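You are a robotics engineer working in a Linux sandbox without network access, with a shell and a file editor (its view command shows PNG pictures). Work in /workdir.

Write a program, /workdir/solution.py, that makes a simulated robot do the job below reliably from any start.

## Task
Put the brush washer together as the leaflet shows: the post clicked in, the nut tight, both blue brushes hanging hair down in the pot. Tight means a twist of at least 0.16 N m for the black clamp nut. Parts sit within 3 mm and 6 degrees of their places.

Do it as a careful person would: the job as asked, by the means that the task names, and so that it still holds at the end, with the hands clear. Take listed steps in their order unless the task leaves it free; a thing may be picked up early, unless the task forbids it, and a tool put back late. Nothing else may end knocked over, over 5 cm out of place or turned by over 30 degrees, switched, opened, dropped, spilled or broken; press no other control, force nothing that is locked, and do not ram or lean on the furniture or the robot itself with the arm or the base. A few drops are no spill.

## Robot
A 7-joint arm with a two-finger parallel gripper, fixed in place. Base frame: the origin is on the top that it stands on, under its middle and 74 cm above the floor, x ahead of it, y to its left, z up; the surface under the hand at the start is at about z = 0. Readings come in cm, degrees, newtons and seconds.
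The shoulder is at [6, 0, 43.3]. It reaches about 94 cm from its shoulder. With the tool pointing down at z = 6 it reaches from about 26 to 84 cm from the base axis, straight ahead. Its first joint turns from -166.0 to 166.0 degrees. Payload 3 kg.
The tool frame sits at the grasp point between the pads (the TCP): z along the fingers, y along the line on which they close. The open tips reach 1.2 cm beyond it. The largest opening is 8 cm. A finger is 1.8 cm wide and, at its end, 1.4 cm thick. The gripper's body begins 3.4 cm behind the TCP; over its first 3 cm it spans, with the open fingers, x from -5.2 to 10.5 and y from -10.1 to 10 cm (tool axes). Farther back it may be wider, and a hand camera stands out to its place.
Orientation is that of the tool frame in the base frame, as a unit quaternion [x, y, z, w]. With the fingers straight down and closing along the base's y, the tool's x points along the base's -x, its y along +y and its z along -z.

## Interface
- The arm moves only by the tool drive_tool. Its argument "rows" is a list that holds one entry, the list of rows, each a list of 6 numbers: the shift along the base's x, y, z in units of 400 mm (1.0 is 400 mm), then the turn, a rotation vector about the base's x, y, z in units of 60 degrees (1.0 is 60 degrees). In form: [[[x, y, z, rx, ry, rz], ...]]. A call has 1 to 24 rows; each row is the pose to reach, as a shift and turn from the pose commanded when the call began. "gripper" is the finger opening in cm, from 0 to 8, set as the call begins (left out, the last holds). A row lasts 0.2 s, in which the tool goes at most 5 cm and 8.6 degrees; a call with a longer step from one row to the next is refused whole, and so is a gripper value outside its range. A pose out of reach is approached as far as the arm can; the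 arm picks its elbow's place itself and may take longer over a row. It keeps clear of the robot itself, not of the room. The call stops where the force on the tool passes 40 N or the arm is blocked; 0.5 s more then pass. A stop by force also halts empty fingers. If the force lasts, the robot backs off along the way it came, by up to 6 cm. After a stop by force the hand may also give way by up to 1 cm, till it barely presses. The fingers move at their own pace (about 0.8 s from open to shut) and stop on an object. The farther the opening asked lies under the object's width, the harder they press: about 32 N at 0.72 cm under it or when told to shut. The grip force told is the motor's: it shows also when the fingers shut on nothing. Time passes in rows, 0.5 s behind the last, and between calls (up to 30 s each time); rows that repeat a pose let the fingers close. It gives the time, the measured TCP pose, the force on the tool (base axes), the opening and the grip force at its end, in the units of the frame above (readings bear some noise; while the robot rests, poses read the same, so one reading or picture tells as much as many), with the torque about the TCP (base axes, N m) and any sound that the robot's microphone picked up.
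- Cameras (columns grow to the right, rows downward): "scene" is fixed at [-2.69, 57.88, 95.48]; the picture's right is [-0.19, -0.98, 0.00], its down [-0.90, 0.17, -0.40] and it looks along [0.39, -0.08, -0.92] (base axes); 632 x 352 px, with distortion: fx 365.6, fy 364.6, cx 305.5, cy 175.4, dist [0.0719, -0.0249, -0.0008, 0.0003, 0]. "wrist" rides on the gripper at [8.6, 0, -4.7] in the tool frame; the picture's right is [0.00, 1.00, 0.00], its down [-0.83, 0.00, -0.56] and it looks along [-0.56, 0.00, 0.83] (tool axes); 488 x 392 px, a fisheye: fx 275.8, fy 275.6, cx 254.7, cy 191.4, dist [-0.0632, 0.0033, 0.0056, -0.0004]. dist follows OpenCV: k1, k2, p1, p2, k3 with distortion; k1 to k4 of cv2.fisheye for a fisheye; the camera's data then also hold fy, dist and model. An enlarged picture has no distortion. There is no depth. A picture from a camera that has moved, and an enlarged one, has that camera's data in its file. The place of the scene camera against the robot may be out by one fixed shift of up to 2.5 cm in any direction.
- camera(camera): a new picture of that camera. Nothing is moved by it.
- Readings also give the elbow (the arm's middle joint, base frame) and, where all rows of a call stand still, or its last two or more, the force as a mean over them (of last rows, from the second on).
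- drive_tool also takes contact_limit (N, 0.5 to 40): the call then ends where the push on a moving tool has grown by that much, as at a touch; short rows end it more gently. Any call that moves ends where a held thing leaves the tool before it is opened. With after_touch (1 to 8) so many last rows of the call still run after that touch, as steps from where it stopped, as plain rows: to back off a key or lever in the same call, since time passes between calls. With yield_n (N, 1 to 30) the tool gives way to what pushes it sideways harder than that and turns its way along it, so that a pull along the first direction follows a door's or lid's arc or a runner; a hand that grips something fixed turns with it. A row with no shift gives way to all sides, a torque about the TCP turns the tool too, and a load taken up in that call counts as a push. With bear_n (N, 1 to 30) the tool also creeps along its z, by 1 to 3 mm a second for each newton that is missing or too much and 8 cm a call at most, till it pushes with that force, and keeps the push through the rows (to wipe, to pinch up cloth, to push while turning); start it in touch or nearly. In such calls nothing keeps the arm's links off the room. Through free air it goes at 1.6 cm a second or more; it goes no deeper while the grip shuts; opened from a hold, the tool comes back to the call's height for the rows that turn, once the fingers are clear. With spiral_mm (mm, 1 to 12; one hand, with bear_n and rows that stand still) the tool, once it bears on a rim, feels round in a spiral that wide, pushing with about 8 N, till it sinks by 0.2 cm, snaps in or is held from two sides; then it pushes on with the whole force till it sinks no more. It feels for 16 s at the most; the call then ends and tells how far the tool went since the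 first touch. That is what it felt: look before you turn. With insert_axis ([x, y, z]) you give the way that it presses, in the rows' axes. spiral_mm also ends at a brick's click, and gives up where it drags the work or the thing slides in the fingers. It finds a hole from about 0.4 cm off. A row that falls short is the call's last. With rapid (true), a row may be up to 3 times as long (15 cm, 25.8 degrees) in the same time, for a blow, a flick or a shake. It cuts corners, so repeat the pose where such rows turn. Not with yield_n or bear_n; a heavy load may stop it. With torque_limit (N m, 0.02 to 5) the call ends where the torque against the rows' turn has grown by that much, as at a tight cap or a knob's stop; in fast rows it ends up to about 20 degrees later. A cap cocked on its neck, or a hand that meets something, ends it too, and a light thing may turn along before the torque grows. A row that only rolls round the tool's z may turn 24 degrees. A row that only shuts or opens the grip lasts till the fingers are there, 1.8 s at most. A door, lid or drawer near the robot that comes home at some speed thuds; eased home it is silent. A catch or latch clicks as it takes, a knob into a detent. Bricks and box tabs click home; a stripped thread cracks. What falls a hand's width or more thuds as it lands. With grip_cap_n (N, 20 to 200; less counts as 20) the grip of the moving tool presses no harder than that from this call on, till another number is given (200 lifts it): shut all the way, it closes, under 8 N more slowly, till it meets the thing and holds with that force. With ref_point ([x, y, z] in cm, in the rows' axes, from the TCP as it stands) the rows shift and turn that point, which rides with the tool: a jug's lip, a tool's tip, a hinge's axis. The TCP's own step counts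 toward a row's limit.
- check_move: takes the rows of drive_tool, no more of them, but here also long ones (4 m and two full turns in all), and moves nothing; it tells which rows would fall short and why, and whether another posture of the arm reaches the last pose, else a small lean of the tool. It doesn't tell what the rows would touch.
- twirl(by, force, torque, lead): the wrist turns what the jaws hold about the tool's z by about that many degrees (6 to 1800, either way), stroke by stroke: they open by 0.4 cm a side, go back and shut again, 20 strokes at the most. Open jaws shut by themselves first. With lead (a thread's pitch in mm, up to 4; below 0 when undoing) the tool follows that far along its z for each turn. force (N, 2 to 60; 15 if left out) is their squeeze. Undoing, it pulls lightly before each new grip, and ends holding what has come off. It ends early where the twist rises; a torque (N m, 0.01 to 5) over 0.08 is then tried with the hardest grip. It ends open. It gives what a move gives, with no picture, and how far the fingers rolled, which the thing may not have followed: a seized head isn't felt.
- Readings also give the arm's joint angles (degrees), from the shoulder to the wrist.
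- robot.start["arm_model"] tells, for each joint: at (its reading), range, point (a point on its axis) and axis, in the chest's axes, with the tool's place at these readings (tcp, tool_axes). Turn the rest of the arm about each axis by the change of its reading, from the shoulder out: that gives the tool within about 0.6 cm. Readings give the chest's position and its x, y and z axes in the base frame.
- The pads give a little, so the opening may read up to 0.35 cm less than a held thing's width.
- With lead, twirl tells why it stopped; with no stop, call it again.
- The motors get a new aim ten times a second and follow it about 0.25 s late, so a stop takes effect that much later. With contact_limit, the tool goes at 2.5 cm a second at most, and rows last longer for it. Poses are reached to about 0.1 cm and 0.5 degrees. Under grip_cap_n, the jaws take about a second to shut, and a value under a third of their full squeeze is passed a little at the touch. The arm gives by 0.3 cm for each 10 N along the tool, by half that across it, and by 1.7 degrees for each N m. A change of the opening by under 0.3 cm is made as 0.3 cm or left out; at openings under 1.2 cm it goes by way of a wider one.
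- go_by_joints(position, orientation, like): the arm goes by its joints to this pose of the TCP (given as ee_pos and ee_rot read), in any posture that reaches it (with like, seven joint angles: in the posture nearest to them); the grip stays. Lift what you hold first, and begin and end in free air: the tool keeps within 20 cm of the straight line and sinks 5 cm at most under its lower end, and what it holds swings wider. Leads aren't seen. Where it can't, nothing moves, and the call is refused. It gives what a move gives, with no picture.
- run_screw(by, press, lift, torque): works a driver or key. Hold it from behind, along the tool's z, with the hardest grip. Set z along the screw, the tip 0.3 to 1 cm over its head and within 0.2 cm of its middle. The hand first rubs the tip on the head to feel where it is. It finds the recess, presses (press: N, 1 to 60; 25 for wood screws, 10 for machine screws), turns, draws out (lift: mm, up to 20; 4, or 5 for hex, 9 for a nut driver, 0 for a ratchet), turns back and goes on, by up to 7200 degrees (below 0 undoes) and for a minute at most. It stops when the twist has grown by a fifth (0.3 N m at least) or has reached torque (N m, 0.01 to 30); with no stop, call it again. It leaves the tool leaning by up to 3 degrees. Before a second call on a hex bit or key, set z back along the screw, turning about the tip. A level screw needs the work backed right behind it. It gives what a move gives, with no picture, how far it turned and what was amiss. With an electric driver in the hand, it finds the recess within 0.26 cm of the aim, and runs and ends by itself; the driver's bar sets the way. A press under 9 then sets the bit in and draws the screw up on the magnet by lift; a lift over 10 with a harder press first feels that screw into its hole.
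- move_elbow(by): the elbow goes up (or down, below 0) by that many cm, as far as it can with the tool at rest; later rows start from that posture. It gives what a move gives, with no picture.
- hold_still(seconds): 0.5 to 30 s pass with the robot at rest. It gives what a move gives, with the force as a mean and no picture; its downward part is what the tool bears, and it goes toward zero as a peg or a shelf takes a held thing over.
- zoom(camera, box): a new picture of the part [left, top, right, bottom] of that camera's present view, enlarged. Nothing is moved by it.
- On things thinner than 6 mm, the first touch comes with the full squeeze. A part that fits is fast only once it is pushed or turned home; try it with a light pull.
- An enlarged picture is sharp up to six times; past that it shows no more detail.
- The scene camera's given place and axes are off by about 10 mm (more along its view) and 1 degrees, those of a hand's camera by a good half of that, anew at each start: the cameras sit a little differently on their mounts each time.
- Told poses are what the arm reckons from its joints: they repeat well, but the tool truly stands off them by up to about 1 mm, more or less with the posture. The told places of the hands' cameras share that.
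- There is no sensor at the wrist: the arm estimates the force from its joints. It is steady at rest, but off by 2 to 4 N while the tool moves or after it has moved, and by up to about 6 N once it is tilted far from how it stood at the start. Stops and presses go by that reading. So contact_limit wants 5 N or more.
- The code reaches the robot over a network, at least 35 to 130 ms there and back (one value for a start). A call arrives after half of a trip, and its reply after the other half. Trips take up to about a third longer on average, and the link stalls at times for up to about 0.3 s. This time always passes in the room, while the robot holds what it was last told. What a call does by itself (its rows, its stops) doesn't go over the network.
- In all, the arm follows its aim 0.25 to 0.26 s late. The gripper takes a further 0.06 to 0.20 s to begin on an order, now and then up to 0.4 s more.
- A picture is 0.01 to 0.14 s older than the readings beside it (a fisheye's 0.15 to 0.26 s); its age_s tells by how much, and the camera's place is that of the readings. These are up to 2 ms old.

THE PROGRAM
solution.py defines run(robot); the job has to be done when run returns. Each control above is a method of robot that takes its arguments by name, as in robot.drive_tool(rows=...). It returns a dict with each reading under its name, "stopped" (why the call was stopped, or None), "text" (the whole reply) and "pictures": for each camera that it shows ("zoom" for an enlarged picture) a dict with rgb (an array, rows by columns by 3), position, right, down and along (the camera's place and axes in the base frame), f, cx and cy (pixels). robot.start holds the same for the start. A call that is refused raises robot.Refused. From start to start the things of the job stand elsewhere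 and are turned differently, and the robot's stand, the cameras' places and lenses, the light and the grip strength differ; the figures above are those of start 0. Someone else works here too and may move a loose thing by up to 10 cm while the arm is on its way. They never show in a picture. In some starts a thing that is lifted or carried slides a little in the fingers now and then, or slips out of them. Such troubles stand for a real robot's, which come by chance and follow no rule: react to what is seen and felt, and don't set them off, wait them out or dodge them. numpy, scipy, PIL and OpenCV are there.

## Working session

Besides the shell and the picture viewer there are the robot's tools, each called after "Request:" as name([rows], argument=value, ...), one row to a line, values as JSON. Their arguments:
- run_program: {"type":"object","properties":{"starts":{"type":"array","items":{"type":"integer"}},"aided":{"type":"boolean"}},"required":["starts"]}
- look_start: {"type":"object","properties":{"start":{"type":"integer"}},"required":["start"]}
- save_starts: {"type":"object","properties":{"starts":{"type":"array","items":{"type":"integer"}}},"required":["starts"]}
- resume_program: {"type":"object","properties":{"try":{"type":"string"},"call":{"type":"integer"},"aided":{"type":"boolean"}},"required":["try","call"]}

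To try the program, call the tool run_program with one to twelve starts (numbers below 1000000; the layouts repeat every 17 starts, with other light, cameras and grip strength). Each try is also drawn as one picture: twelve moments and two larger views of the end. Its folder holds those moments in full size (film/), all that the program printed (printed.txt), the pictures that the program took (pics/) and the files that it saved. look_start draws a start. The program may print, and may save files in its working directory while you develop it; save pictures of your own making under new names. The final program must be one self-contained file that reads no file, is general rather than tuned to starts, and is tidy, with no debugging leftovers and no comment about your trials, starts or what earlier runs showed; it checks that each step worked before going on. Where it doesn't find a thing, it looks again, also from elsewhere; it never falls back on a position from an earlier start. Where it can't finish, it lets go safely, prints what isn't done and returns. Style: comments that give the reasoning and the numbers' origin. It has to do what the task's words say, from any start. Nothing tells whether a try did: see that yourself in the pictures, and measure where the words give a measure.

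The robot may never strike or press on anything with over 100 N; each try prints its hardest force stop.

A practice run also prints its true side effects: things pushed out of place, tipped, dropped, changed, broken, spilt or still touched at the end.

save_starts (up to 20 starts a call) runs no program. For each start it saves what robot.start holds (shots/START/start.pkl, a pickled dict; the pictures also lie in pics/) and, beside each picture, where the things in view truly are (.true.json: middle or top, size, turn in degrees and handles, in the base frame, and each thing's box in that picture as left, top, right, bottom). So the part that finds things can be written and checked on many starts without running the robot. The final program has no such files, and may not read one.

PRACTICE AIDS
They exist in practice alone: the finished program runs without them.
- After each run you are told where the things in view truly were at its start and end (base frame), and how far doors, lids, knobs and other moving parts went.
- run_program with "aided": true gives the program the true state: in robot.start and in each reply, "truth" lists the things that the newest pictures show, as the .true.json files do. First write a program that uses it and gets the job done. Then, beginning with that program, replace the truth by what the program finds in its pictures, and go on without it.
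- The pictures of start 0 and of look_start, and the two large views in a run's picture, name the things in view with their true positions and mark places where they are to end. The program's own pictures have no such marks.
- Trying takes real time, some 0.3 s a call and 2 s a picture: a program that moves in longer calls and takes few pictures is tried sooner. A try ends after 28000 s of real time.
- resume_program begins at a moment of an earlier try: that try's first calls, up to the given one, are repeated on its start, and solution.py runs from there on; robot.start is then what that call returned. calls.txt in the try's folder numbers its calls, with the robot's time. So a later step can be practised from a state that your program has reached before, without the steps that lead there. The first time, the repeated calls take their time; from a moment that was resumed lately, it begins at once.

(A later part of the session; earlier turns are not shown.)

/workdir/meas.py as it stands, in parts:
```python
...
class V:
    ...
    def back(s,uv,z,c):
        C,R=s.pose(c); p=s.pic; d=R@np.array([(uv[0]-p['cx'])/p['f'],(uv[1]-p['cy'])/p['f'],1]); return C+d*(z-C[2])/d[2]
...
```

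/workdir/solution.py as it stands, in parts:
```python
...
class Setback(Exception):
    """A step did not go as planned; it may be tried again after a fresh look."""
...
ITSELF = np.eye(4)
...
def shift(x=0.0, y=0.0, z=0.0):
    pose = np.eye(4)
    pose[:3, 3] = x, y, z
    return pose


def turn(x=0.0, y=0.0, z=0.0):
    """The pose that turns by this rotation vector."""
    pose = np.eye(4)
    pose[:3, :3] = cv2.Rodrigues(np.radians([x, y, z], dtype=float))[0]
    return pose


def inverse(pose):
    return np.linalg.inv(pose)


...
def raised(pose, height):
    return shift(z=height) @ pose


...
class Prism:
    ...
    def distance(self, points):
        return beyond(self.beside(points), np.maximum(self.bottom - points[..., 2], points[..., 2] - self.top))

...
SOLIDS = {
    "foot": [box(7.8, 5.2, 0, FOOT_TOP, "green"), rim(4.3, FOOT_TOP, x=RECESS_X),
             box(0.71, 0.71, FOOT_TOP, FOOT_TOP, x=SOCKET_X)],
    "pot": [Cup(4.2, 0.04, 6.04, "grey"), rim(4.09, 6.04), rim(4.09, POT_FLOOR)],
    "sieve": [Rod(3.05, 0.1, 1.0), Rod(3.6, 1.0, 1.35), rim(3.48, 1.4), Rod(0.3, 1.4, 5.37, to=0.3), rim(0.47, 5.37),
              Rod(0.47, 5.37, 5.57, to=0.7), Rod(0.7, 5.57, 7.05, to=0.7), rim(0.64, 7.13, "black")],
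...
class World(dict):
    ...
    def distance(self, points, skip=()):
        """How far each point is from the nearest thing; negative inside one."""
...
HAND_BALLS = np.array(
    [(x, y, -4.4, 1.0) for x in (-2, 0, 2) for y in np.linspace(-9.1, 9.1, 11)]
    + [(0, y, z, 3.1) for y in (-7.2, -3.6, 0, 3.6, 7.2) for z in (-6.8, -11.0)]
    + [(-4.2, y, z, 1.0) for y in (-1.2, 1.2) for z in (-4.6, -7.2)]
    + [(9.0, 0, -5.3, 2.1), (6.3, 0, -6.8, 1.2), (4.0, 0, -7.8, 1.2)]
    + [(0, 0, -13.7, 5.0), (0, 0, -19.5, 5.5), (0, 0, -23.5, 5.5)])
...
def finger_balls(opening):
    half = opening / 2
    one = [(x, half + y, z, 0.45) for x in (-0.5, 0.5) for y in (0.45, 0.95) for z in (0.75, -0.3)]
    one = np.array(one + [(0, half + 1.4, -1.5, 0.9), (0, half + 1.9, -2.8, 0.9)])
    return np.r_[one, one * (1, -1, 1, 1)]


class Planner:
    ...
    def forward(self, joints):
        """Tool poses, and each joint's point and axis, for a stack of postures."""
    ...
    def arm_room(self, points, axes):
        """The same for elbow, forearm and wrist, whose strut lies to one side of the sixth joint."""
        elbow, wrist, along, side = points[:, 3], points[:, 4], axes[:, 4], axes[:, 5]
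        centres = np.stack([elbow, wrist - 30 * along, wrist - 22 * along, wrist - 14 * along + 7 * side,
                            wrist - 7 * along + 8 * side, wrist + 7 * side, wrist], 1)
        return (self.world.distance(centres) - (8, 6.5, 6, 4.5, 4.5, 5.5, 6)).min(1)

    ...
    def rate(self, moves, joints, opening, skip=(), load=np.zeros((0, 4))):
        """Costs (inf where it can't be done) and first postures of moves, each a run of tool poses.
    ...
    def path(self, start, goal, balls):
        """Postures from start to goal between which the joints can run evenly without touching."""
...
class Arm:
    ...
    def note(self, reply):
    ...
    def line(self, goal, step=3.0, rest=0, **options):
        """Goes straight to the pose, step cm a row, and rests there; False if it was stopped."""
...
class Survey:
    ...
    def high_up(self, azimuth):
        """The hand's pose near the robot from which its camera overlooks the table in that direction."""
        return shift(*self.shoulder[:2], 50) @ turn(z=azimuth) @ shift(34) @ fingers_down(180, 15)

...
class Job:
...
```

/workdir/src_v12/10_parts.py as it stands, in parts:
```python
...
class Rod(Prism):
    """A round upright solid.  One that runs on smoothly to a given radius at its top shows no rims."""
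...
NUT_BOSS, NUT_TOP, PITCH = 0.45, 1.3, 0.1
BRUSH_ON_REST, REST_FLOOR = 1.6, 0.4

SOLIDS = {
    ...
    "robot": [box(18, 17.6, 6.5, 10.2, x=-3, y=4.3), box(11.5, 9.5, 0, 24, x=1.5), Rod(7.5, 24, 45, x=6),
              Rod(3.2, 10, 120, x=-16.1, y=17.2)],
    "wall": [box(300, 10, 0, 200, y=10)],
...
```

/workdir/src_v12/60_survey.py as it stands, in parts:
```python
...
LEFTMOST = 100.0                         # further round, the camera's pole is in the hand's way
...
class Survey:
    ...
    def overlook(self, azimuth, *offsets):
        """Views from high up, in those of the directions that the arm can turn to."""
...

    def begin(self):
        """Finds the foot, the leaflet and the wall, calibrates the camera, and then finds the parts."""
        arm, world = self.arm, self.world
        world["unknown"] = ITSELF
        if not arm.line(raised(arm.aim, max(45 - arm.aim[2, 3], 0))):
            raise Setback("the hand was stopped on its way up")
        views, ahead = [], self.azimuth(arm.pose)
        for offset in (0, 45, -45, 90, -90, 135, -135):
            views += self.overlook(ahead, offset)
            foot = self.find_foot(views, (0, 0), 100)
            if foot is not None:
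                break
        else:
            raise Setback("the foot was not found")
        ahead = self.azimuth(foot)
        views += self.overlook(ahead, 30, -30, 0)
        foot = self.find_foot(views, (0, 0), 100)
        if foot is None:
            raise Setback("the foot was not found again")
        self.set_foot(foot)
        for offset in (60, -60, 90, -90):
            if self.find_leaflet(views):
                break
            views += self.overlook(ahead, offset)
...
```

```bash
cd /workdir; python - <<'E'
p='src/10_parts.py'; s=open(p).read()
old="Rod(3.2, 10, 120, x=-16.1, y=17.2)],"; assert old in s
s=s.replace(old,"Rod(3.2, 10, 120, None, *POLE)],")
old="BRUSH_ON_REST, REST_FLOOR = 1.6, 0.4\n"; assert old in s
s=s.replace(old,old+"POLE = (-16.1, 17.2)                     # where the scene camera's pole stands on the robot's plate\n")
open(p,'w').write(s)
p='src/60_survey.py'; s=open(p).read()
old='''        if not arm.line(raised(arm.aim, max(45 - arm.aim[2, 3], 0))):
'''
new='''        # A hand that starts near the pole rises away from it, till wrist and forearm have room to swing.
        away = arm.aim[:2, 3] - POLE
        away *= max(35 / np.linalg.norm(away) - 1, 0)
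        if not arm.line(shift(*away, max(45 - arm.aim[2, 3], 0)) @ arm.aim):
'''
assert old in s; s=s.replace(old,new); open(p,'w').write(s)
E
sh mkfinal.sh; cp solution.py tmp/solution_clean_v13.py; diff tmp/solution_clean_v12.py solution.py; grep -n "def __init__(self, radius" solution.py
cat >> solution.py <<'E'
def run(robot):
    job=Job(robot)
    class Done(Exception): pass
    def stop(views,*a):
        print('views',len(views),np.degrees(job.arm.joints).round(),_ff(views,*a)[:3,3].round(1)); raise Done
    _ff=job.survey.find_foot; job.survey.find_foot=stop
    print(robot.start['ee_pos'])
    try: job.survey.begin()
    except Done: pass
E
```

```text
1909 solution.py
219a220
> POLE = (-16.1, 17.2)                     # where the scene camera's pole stands on the robot's plate
245c246
<               Rod(3.2, 10, 120, x=-16.1, y=17.2)],
---
>               Rod(3.2, 10, 120, None, *POLE)],
1117c1118,1121
<         if not arm.line(raised(arm.aim, max(45 - arm.aim[2, 3], 0))):
---
>         # A hand that starts near the pole rises away from it, till wrist and forearm have room to swing.
>         away = arm.aim[:2, 3] - POLE
>         away *= max(35 / np.linalg.norm(away) - 1, 0)
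>         if not arm.line(shift(*away, max(45 - arm.aim[2, 3], 0)) @ arm.aim):
156:    def __init__(self, radius, bottom, top, colour=None, x=0.0, y=0.0, to=None):
```

Request:
run_program(starts=[803,18,13], aided=true)

```text
start 803: the program crashed; ended at 2 s after 1 calls; force stops 0; side effects: none; picture: runs/065_start803/film.png
truly, at the start (base frame, cm): brush washer foot middle [9.0, 50.5, 0.9], turned 22.0 degrees; steel rinsing pot middle [18.3, 24.9, 3.0], turned 1.0 degrees; rinsing sieve middle [27.7, 44.2, 3.5], turned -176.0 degrees; red brush hanger middle [30.6, 77.5, 0.5], turned -88.0 degrees; blue wash brush middle [42.6, 43.2, 1.6], turned -31.0 degrees; blue wash brush middle [46.7, 40.7, 1.6], turned -31.0 degrees; square washer post middle [23.5, 56.7, 7.3], turned -92.0 degrees; black clamp nut middle [31.4, 66.2, 0.7], turned 164.0 degrees
truly, at the end (base frame, cm): brush washer foot middle [9.0, 50.5, 0.9], turned 22.0 degrees; steel rinsing pot middle [18.3, 24.9, 3.0], turned 1.0 degrees; rinsing sieve middle [27.7, 44.2, 3.5], turned -176.0 degrees; red brush hanger middle [30.6, 77.5, 0.5], turned -88.0 degrees; blue wash brush middle [42.6, 43.2, 1.6], turned -31.0 degrees; blue wash brush middle [46.7, 40.7, 1.6], turned -31.0 degrees; square washer post middle [23.5, 56.7, 7.3], turned -92.0 degrees; black clamp nut middle [31.4, 66.2, 0.7], turned 164.0 degrees
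[-8.26, 32.6, 27.88]
Traceback (most recent call last):
  File "solution.py", line 1917, in run
    try: job.survey.begin()
         ~~~~~~~~~~~~~~~~^^
  File "solution.py", line 1126, in begin
    foot = self.find_foot(views, (0, 0), 100)
  File "solution.py", line 1914, in stop
    print('views',len(views),np.degrees(job.arm.joints).round(),_ff(views,*a)[:3,3].round(1)); raise Done
                                                                ~~~~~~~~~~~~~^^^^^^
TypeError: 'NoneType' object is not subscriptable

start 18: the program ran to its end; ended at 8 s after 6 calls; force stops 0; side effects: none; picture: runs/065_start18/film.png
truly, at the start (base frame, cm): brush washer foot middle [19.8, 51.2, 0.9], turned -47.0 degrees; steel rinsing pot middle [21.5, 33.5, 3.0], turned -10.0 degrees; rinsing sieve middle [26.9, 22.1, 3.5], turned -123.0 degrees; red brush hanger middle [14.8, 79.9, 0.5], turned -98.0 degrees; blue wash brush middle [36.8, 27.8, 1.6], turned 0.0 degrees; blue wash brush middle [41.6, 27.9, 1.6], turned 0.0 degrees; square washer post middle [23.2, 68.0, 7.3], turned -117.0 degrees; black clamp nut middle [31.9, 69.7, 0.7], turned 61.0 degrees
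truly, at the end (base frame, cm): brush washer foot middle [19.8, 51.2, 0.9], turned -47.0 degrees; steel rinsing pot middle [21.5, 33.5, 3.0], turned -10.0 degrees; rinsing sieve middle [26.9, 22.1, 3.5], turned -123.0 degrees; red brush hanger middle [14.8, 79.9, 0.5], turned -98.0 degrees; blue wash brush middle [36.8, 27.8, 1.6], turned 0.0 degrees; blue wash brush middle [41.6, 27.9, 1.6], turned 0.0 degrees; square washer post middle [23.2, 68.0, 7.3], turned -117.0 degrees; black clamp nut middle [31.9, 69.7, 0.7], turned 61.0 degrees
[-9.09, 44.31, 32.91]
views 1 [101. -29.  -0. 135.  -0.  89.   0.] [20.  51.9  0. ]

start 13: the program ran to its end; ended at 8 s after 6 calls; force stops 0; side effects: none; picture: runs/065_start13/film.png
truly, at the start (base frame, cm): brush washer foot middle [13.8, 49.8, 0.9], turned 94.0 degrees; steel rinsing pot middle [15.9, 31.7, 3.0], turned -89.0 degrees; rinsing sieve middle [-0.5, 39.9, 3.5], turned 155.0 degrees; red brush hanger middle [1.5, 74.7, 0.5], turned -85.0 degrees; blue wash brush middle [34.6, 36.2, 1.6], turned 36.0 degrees; blue wash brush middle [38.5, 39.1, 1.6], turned 36.0 degrees; square washer post middle [6.4, 64.3, 7.3], turned -84.0 degrees; black clamp nut middle [25.4, 67.2, 0.7], turned -55.0 degrees; small peg block middle [6.4, 64.3, 1.0], turned -84.0 degrees
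truly, at the end (base frame, cm): brush washer foot middle [13.8, 49.8, 0.9], turned 94.0 degrees; steel rinsing pot middle [15.9, 31.7, 3.0], turned -89.0 degrees; rinsing sieve middle [-0.5, 39.9, 3.5], turned 155.0 degrees; red brush hanger middle [1.5, 74.7, 0.5], turned -85.0 degrees; blue wash brush middle [34.6, 36.2, 1.6], turned 36.0 degrees; blue wash brush middle [38.5, 39.1, 1.6], turned 36.0 degrees; square washer post middle [6.4, 64.3, 7.3], turned -84.0 degrees; black clamp nut middle [25.4, 67.2, 0.7], turned -55.0 degrees
[-3.47, 40.95, 31.45]
views 1 [ 96. -30.   1. 136.   0.  89.  -0.] [12.9 49.3  0. ]
```

```bash
cd /workdir; cp tmp/solution_clean_v13.py solution.py; md5sum solution.py
```

```text
061c63a222d8f69683b5fbbad53e0b46  solution.py
```

```bash
cd /workdir; cat tmp/solution_clean_v13.py - > solution.py <<'E'
def run(robot):
    job=Job(robot); arm=job.arm; P=job.planner; job.world['unknown']=ITSELF; balls=np.r_[HAND_BALLS,finger_balls(8)]
    def rep(tag):
        poses,points,axes=P.forward(arm.joints[None])
        elbow, wrist, along, side = points[:, 3], points[:, 4], axes[:, 4], axes[:, 5]
        c = np.stack([elbow, wrist - 30 * along, wrist - 22 * along, wrist - 14 * along + 7 * side, wrist - 7 * along + 8 * side, wrist + 7 * side, wrist], 1)[0]
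        d=np.array([s.distance(c)-(8, 6.5, 6, 4.5, 4.5, 5.5, 6) for s in SOLIDS['robot']]); i,k=np.unravel_index(d.argmin(),d.shape)
        ok=[]
        for az in (100,55):
            _,po=P.rate([[job.survey.high_up(az)]],arm.joints,8)
            try: ok.append(len(P.path(arm.joints,po[0],balls)))
            except NoWay: ok.append(None)
        print(tag,arm.reply['ee_pos'],np.degrees(arm.joints).round(),'solid',i,'ball',k,c[k].round(),d.min().round(1),ok,arm.reply.get('stopped'))
    rep('start')
    for x,y,z in ((-2,34,34),(4,36,40),(10,38,45),(16,38,45)):
        arm.line(shift(*(np.array((x,y,z))-arm.aim[:3,3]))@arm.aim); rep('to')
E
```

```text
(no output)
```

Request:
run_program(starts=[803], aided=true)

```text
start 803: the program ran to its end; ended at 5 s after 4 calls; force stops 0; side effects: none; picture: runs/066_start803/film.png
truly, at the start (base frame, cm): brush washer foot middle [9.0, 50.5, 0.9], turned 22.0 degrees; steel rinsing pot middle [18.3, 24.9, 3.0], turned 1.0 degrees; rinsing sieve middle [27.7, 44.2, 3.5], turned -176.0 degrees; red brush hanger middle [30.6, 77.5, 0.5], turned -88.0 degrees; blue wash brush middle [42.6, 43.2, 1.6], turned -31.0 degrees; blue wash brush middle [46.7, 40.7, 1.6], turned -31.0 degrees; square washer post middle [23.5, 56.7, 7.3], turned -92.0 degrees; black clamp nut middle [31.4, 66.2, 0.7], turned 164.0 degrees
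truly, at the end (base frame, cm): brush washer foot middle [9.0, 50.5, 0.9], turned 22.0 degrees; steel rinsing pot middle [18.3, 24.9, 3.0], turned 1.0 degrees; rinsing sieve middle [27.7, 44.2, 3.5], turned -176.0 degrees; red brush hanger middle [30.6, 77.5, 0.5], turned -88.0 degrees; blue wash brush middle [42.6, 43.2, 1.6], turned -31.0 degrees; blue wash brush middle [46.7, 40.7, 1.6], turned -31.0 degrees; square washer post middle [23.5, 56.7, 7.3], turned -92.0 degrees; black clamp nut middle [31.4, 66.2, 0.7], turned 164.0 degrees
start [-8.26, 32.6, 27.88] [ 46. -50.  75. 158.  60.  58.  71.] solid 3 ball 3 [-22.  15.  56.] -1.9 [None, None] None
to [-2.59, 33.84, 33.36] [ 30. -82.  70. 155.  69.  91.  53.] solid 3 ball 3 [-22.  20.  54.] -1.4 [None, None] None
to [-2.58, 33.85, 33.38] [ 30. -82.  70. 155.  69.  91.  53.] solid 3 ball 3 [-22.  20.  54.] -1.4 [None, None] None
to [-2.58, 33.85, 33.38] [ 30. -82.  70. 155.  69.  91.  53.] solid 3 ball 3 [-22.  20.  54.] -1.4 [None, None] None
to [-2.58, 33.85, 33.38] [ 30. -82.  70. 155.  69.  91.  53.] solid 3 ball 3 [-22.  20.  54.] -1.4 [None, None] None
```

```bash
cd /workdir; cp tmp/solution_clean_v13.py solution.py
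```

```text
(no output)
```

```bash
cd /workdir; cat tmp/solution_clean_v13.py - > solution.py <<'E'
def run(robot):
    job=Job(robot); arm=job.arm; P=job.planner; job.world['unknown']=ITSELF; balls=np.r_[HAND_BALLS,finger_balls(8)]
    def rep(tag):
        print(tag,arm.reply['ee_pos'],np.degrees(arm.joints).round(),arm.reply['elbow'],P.arm_room(*P.forward(arm.joints[None])[1:]).round(1),arm.reply.get('stopped'),arm.reply['wrist_force'])
    def go():
        for az in (100,114,70,40):
            pose=job.survey.high_up(az); _,po=P.rate([[job.survey.high_up(min(az,100))]],arm.joints,8)
            try:
                arm.note(robot.go_by_joints(position=pose[:3,3].tolist(),orientation=Rotation.from_matrix(pose[:3,:3]).as_quat().tolist(),like=np.degrees(po[0]).tolist())); rep(az); return True
            except robot.Refused as e: print(az,str(e)[:260])
    rep('start')
    if go(): return
    arm.line(raised(arm.aim,45-arm.aim[2,3])); rep('up')
    if go(): return
    arm.note(robot.move_elbow(by=20)); rep('elbow')
    if go(): return
    arm.line(shift(0,18,0)@arm.aim); rep('out')
    arm.note(robot.move_elbow(by=20)); rep('elbow')
    go()
E
```

```text
(no output)
```

Request:
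run_program(starts=[803], aided=true)

```text
start 803: the program ran to its end; ended at 8 s after 20 calls; force stops 0; side effects: none; picture: runs/067_start803/film.png
truly, at the start (base frame, cm): brush washer foot middle [9.0, 50.5, 0.9], turned 22.0 degrees; steel rinsing pot middle [18.3, 24.9, 3.0], turned 1.0 degrees; rinsing sieve middle [27.7, 44.2, 3.5], turned -176.0 degrees; red brush hanger middle [30.6, 77.5, 0.5], turned -88.0 degrees; blue wash brush middle [42.6, 43.2, 1.6], turned -31.0 degrees; blue wash brush middle [46.7, 40.7, 1.6], turned -31.0 degrees; square washer post middle [23.5, 56.7, 7.3], turned -92.0 degrees; black clamp nut middle [31.4, 66.2, 0.7], turned 164.0 degrees
truly, at the end (base frame, cm): brush washer foot middle [9.0, 50.5, 0.9], turned 22.0 degrees; steel rinsing pot middle [18.3, 24.9, 3.0], turned 1.0 degrees; rinsing sieve middle [27.7, 44.2, 3.5], turned -176.0 degrees; red brush hanger middle [30.6, 77.5, 0.5], turned -88.0 degrees; blue wash brush middle [42.6, 43.2, 1.6], turned -31.0 degrees; blue wash brush middle [46.7, 40.7, 1.6], turned -31.0 degrees; square washer post middle [23.5, 56.7, 7.3], turned -92.0 degrees; black clamp nut middle [31.4, 66.2, 0.7], turned 164.0 degrees
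start [-8.26, 32.6, 27.88] [ 46. -50.  75. 158.  60.  58.  71.] [-15.48, -11.02, 65.29] [-1.9] None [0.0, 0.0, 0.0]
100 it found no way there; nothing moved
114 it found no way there; nothing moved
70 it found no way there; nothing moved
40 it found no way there; nothing moved
up [-8.26, 32.6, 45.01] [ 50. -60.  50. 146.  42.  84.  76.] [-14.9, -14.98, 63.51] [-3.3] None [-0.4, 0.3, -0.2]
100 it found no way there; nothing moved
114 it found no way there; nothing moved
70 it found no way there; nothing moved
40 it found no way there; nothing moved
elbow [-8.27, 32.6, 44.95] [ 50. -60.  50. 146.  42.  84.  76.] [-14.88, -14.92, 63.51] [-3.3] None [-0.8, 0.7, -0.2]
100 it found no way there; nothing moved
114 it found no way there; nothing moved
70 it found no way there; nothing moved
40 it found no way there; nothing moved
out [-8.22, 50.6, 45.0] [  0. -77.  68. 115.  68. 104.  60.] [-24.1, 7.59, 53.3] [1.] None [-0.1, -0.1, 0.1]
elbow [-8.22, 50.59, 45.0] [  1. -75.  69. 115.  67. 102.  61.] [-23.9, 6.99, 54.52] [0.5] None [-0.4, 0.0, 0.3]
100 it found no way there; nothing moved
114 it found no way there; nothing moved
70 it found no way there; nothing moved
40 it found no way there; nothing moved
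```

```bash
cd /workdir; cp tmp/solution_clean_v12.py solution.py
```

```text
(no output)
```

```bash
cd /workdir; cp src_v12/* src/; python - <<'E'
p='src/60_survey.py'; s=open(p).read()
old='''    def begin(self):
'''
new='''    def unhook(self):
        """An arm that starts with its forearm behind the camera's pole gets free only round the robot's back."""
        arm, azimuth = self.arm, self.azimuth(self.arm.aim)
        axis = shift(*self.shoulder[:2])
        # The pole stands 28 from the arm's axis; at 50 the hand and wrist pass outside of it.
        outside = axis @ turn(z=azimuth) @ shift(50, 0, arm.aim[2, 3])
        outside[:3, :3] = arm.aim[:3, :3]
        for swing in range(0, 150, 10):
            if not arm.line(axis @ turn(z=swing) @ inverse(axis) @ outside, 2.0):
                raise Setback("the hand was stopped on its way round the pole")
            say("unhook", swing, arm.reply["ee_pos"], np.degrees(arm.joints).round(), arm.reply["elbow"], arm.planner.arm_room(*arm.planner.forward(arm.joints[None])[1:]).round(1))
            if azimuth + swing > 170 and arm.go([self.high_up(direction) for direction in (-90, 0)]) is not None:
                self.overlook(0, 0)
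                return

    def begin(self):
'''
assert old in s; s=s.replace(old,new)
old='''        else:
            raise Setback("the foot was not found")
'''
new='''        else:
            if not views and ahead > LEFTMOST:
                self.unhook()
            raise Setback("the foot was not found")
'''
assert old in s; s=s.replace(old,new); open(p,'w').write(s)
E
cat > dev_run_unhook.py <<'E'
def say(*a): print(*a)
def ps(P): return ''
def run(robot):
    job=Job(robot)
    try: job.survey.begin()
    except Setback as e: print(e)
    print(job.arm.reply['ee_pos'],np.degrees(job.arm.joints).round())
E
cat src/*.py dev_run_unhook.py > solution.py
```

```text
(no output)
```

Request:
run_program(starts=[803], aided=true)

```text
start 803: the program ran to its end; ended at 40 s after 19 calls; force stops 0; side effects: none; picture: runs/068_start803/film.png
truly, at the start (base frame, cm): brush washer foot middle [9.0, 50.5, 0.9], turned 22.0 degrees; steel rinsing pot middle [18.3, 24.9, 3.0], turned 1.0 degrees; rinsing sieve middle [27.7, 44.2, 3.5], turned -176.0 degrees; red brush hanger middle [30.6, 77.5, 0.5], turned -88.0 degrees; blue wash brush middle [42.6, 43.2, 1.6], turned -31.0 degrees; blue wash brush middle [46.7, 40.7, 1.6], turned -31.0 degrees; square washer post middle [23.5, 56.7, 7.3], turned -92.0 degrees; black clamp nut middle [31.4, 66.2, 0.7], turned 164.0 degrees
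truly, at the end (base frame, cm): brush washer foot middle [9.0, 50.5, 0.9], turned 22.0 degrees; steel rinsing pot middle [18.3, 24.9, 3.0], turned 1.0 degrees; rinsing sieve middle [27.7, 44.2, 3.5], turned -176.0 degrees; red brush hanger middle [30.6, 77.5, 0.5], turned -88.0 degrees; blue wash brush middle [42.6, 43.2, 1.6], turned -31.0 degrees; blue wash brush middle [46.7, 40.7, 1.6], turned -31.0 degrees; square washer post middle [23.5, 56.7, 7.3], turned -92.0 degrees; black clamp nut middle [31.4, 66.2, 0.7], turned 164.0 degrees
unhook 0 [-14.0, 45.83, 44.99] [ 16. -69.  69. 120.  61.  96.  70.] [-23.39, -0.29, 57.6] [-0.7]
unhook 10 [-21.71, 41.57, 44.96] [ 25. -70.  68. 121.  62.  97.  69.] [-23.18, -5.39, 56.78] [3.5]
unhook 20 [-28.53, 36.15, 44.99] [ 35. -72.  68. 120.  63.  99.  69.] [-22.32, -10.3, 55.9] [7.]
unhook 30 [-34.23, 29.69, 44.98] [ 44. -74.  67. 120.  64. 100.  68.] [-20.6, -14.89, 55.12] [8.1]
unhook 40 [-38.79, 22.24, 44.95] [ 53. -76.  67. 120.  65. 102.  67.] [-18.02, -19.09, 54.4] [11.2]
unhook 50 [-41.9, 14.08, 45.01] [ 62. -77.  66. 120.  66. 103.  67.] [-14.69, -23.11, 53.51] [15.4]
unhook 60 [-43.68, 5.52, 44.99] [ 71. -79.  66. 120.  68. 105.  66.] [-10.8, -26.29, 52.8] [17.]
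unhook 70 [-43.9, -3.18, 44.97] [ 80. -81.  65. 120.  69. 107.  66.] [-6.6, -29.0, 51.59] [17.]
unhook 80 [-42.57, -11.82, 45.0] [ 89. -83.  64. 119.  70. 108.  65.] [-1.81, -30.79, 50.8] [17.]
unhook 90 [-39.82, -20.04, 45.04] [100. -81.  65. 119.  69. 107.  66.] [4.1, -31.5, 51.69] [17.]
unhook 100 [-35.67, -27.73, 45.01] [109. -83.  64. 119.  70. 108.  65.] [9.2, -31.6, 50.81] [17.]
the foot was not found
[40.0, -0.05, 50.03] [  0. -29.  -0. 135.  -0.  89.  -0.]
```

```bash
cd /workdir; cp tmp/solution_clean_v12.py solution.py
```

```text
(no output)
```

```bash
cd /workdir; cat mkfinal.sh; sh mkfinal.sh; md5sum solution.py; diff tmp/solution_clean_v12.py solution.py; grep -n "say(" solution.py | head; awk 'length>120' solution.py | wc -l; wc -l solution.py; python3 -m py_compile solution.py && echo ok
```

```text
cd /workdir; cat src/*.py | grep -v '^ *say(' > solution.py; python -c "import ast;ast.parse(open('/workdir/solution.py').read())"; awk 'length>120{print FILENAME": "FNR": "length}' solution.py; grep -n 'say(\|ps(' solution.py | grep -v 'grips(\|slips('; wc -l solution.py
1921 solution.py
841a85cfbc417efb3fd3f73655ae3c14  solution.py
1112a1113,1126
>     def unhook(self):
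>         """An arm that starts with its forearm behind the camera's pole gets free only round the robot's back."""
>         arm, azimuth = self.arm, self.azimuth(self.arm.aim)
>         axis = shift(*self.shoulder[:2])
>         # The pole stands 28 from the arm's axis; at 50 the hand and wrist pass outside of it.
>         outside = axis @ turn(z=azimuth) @ shift(50, 0, arm.aim[2, 3])
>         outside[:3, :3] = arm.aim[:3, :3]
>         for swing in range(0, 150, 10):
>             if not arm.line(axis @ turn(z=swing) @ inverse(axis) @ outside, 2.0):
>                 raise Setback("the hand was stopped on its way round the pole")
>             if azimuth + swing > 170 and arm.go([self.high_up(direction) for direction in (-90, 0)]) is not None:
>                 self.overlook(0, 0)
>                 return
> 
1125a1140,1141
>             if not views and ahead > LEFTMOST:
>                 self.unhook()
0
1921 solution.py
ok
```

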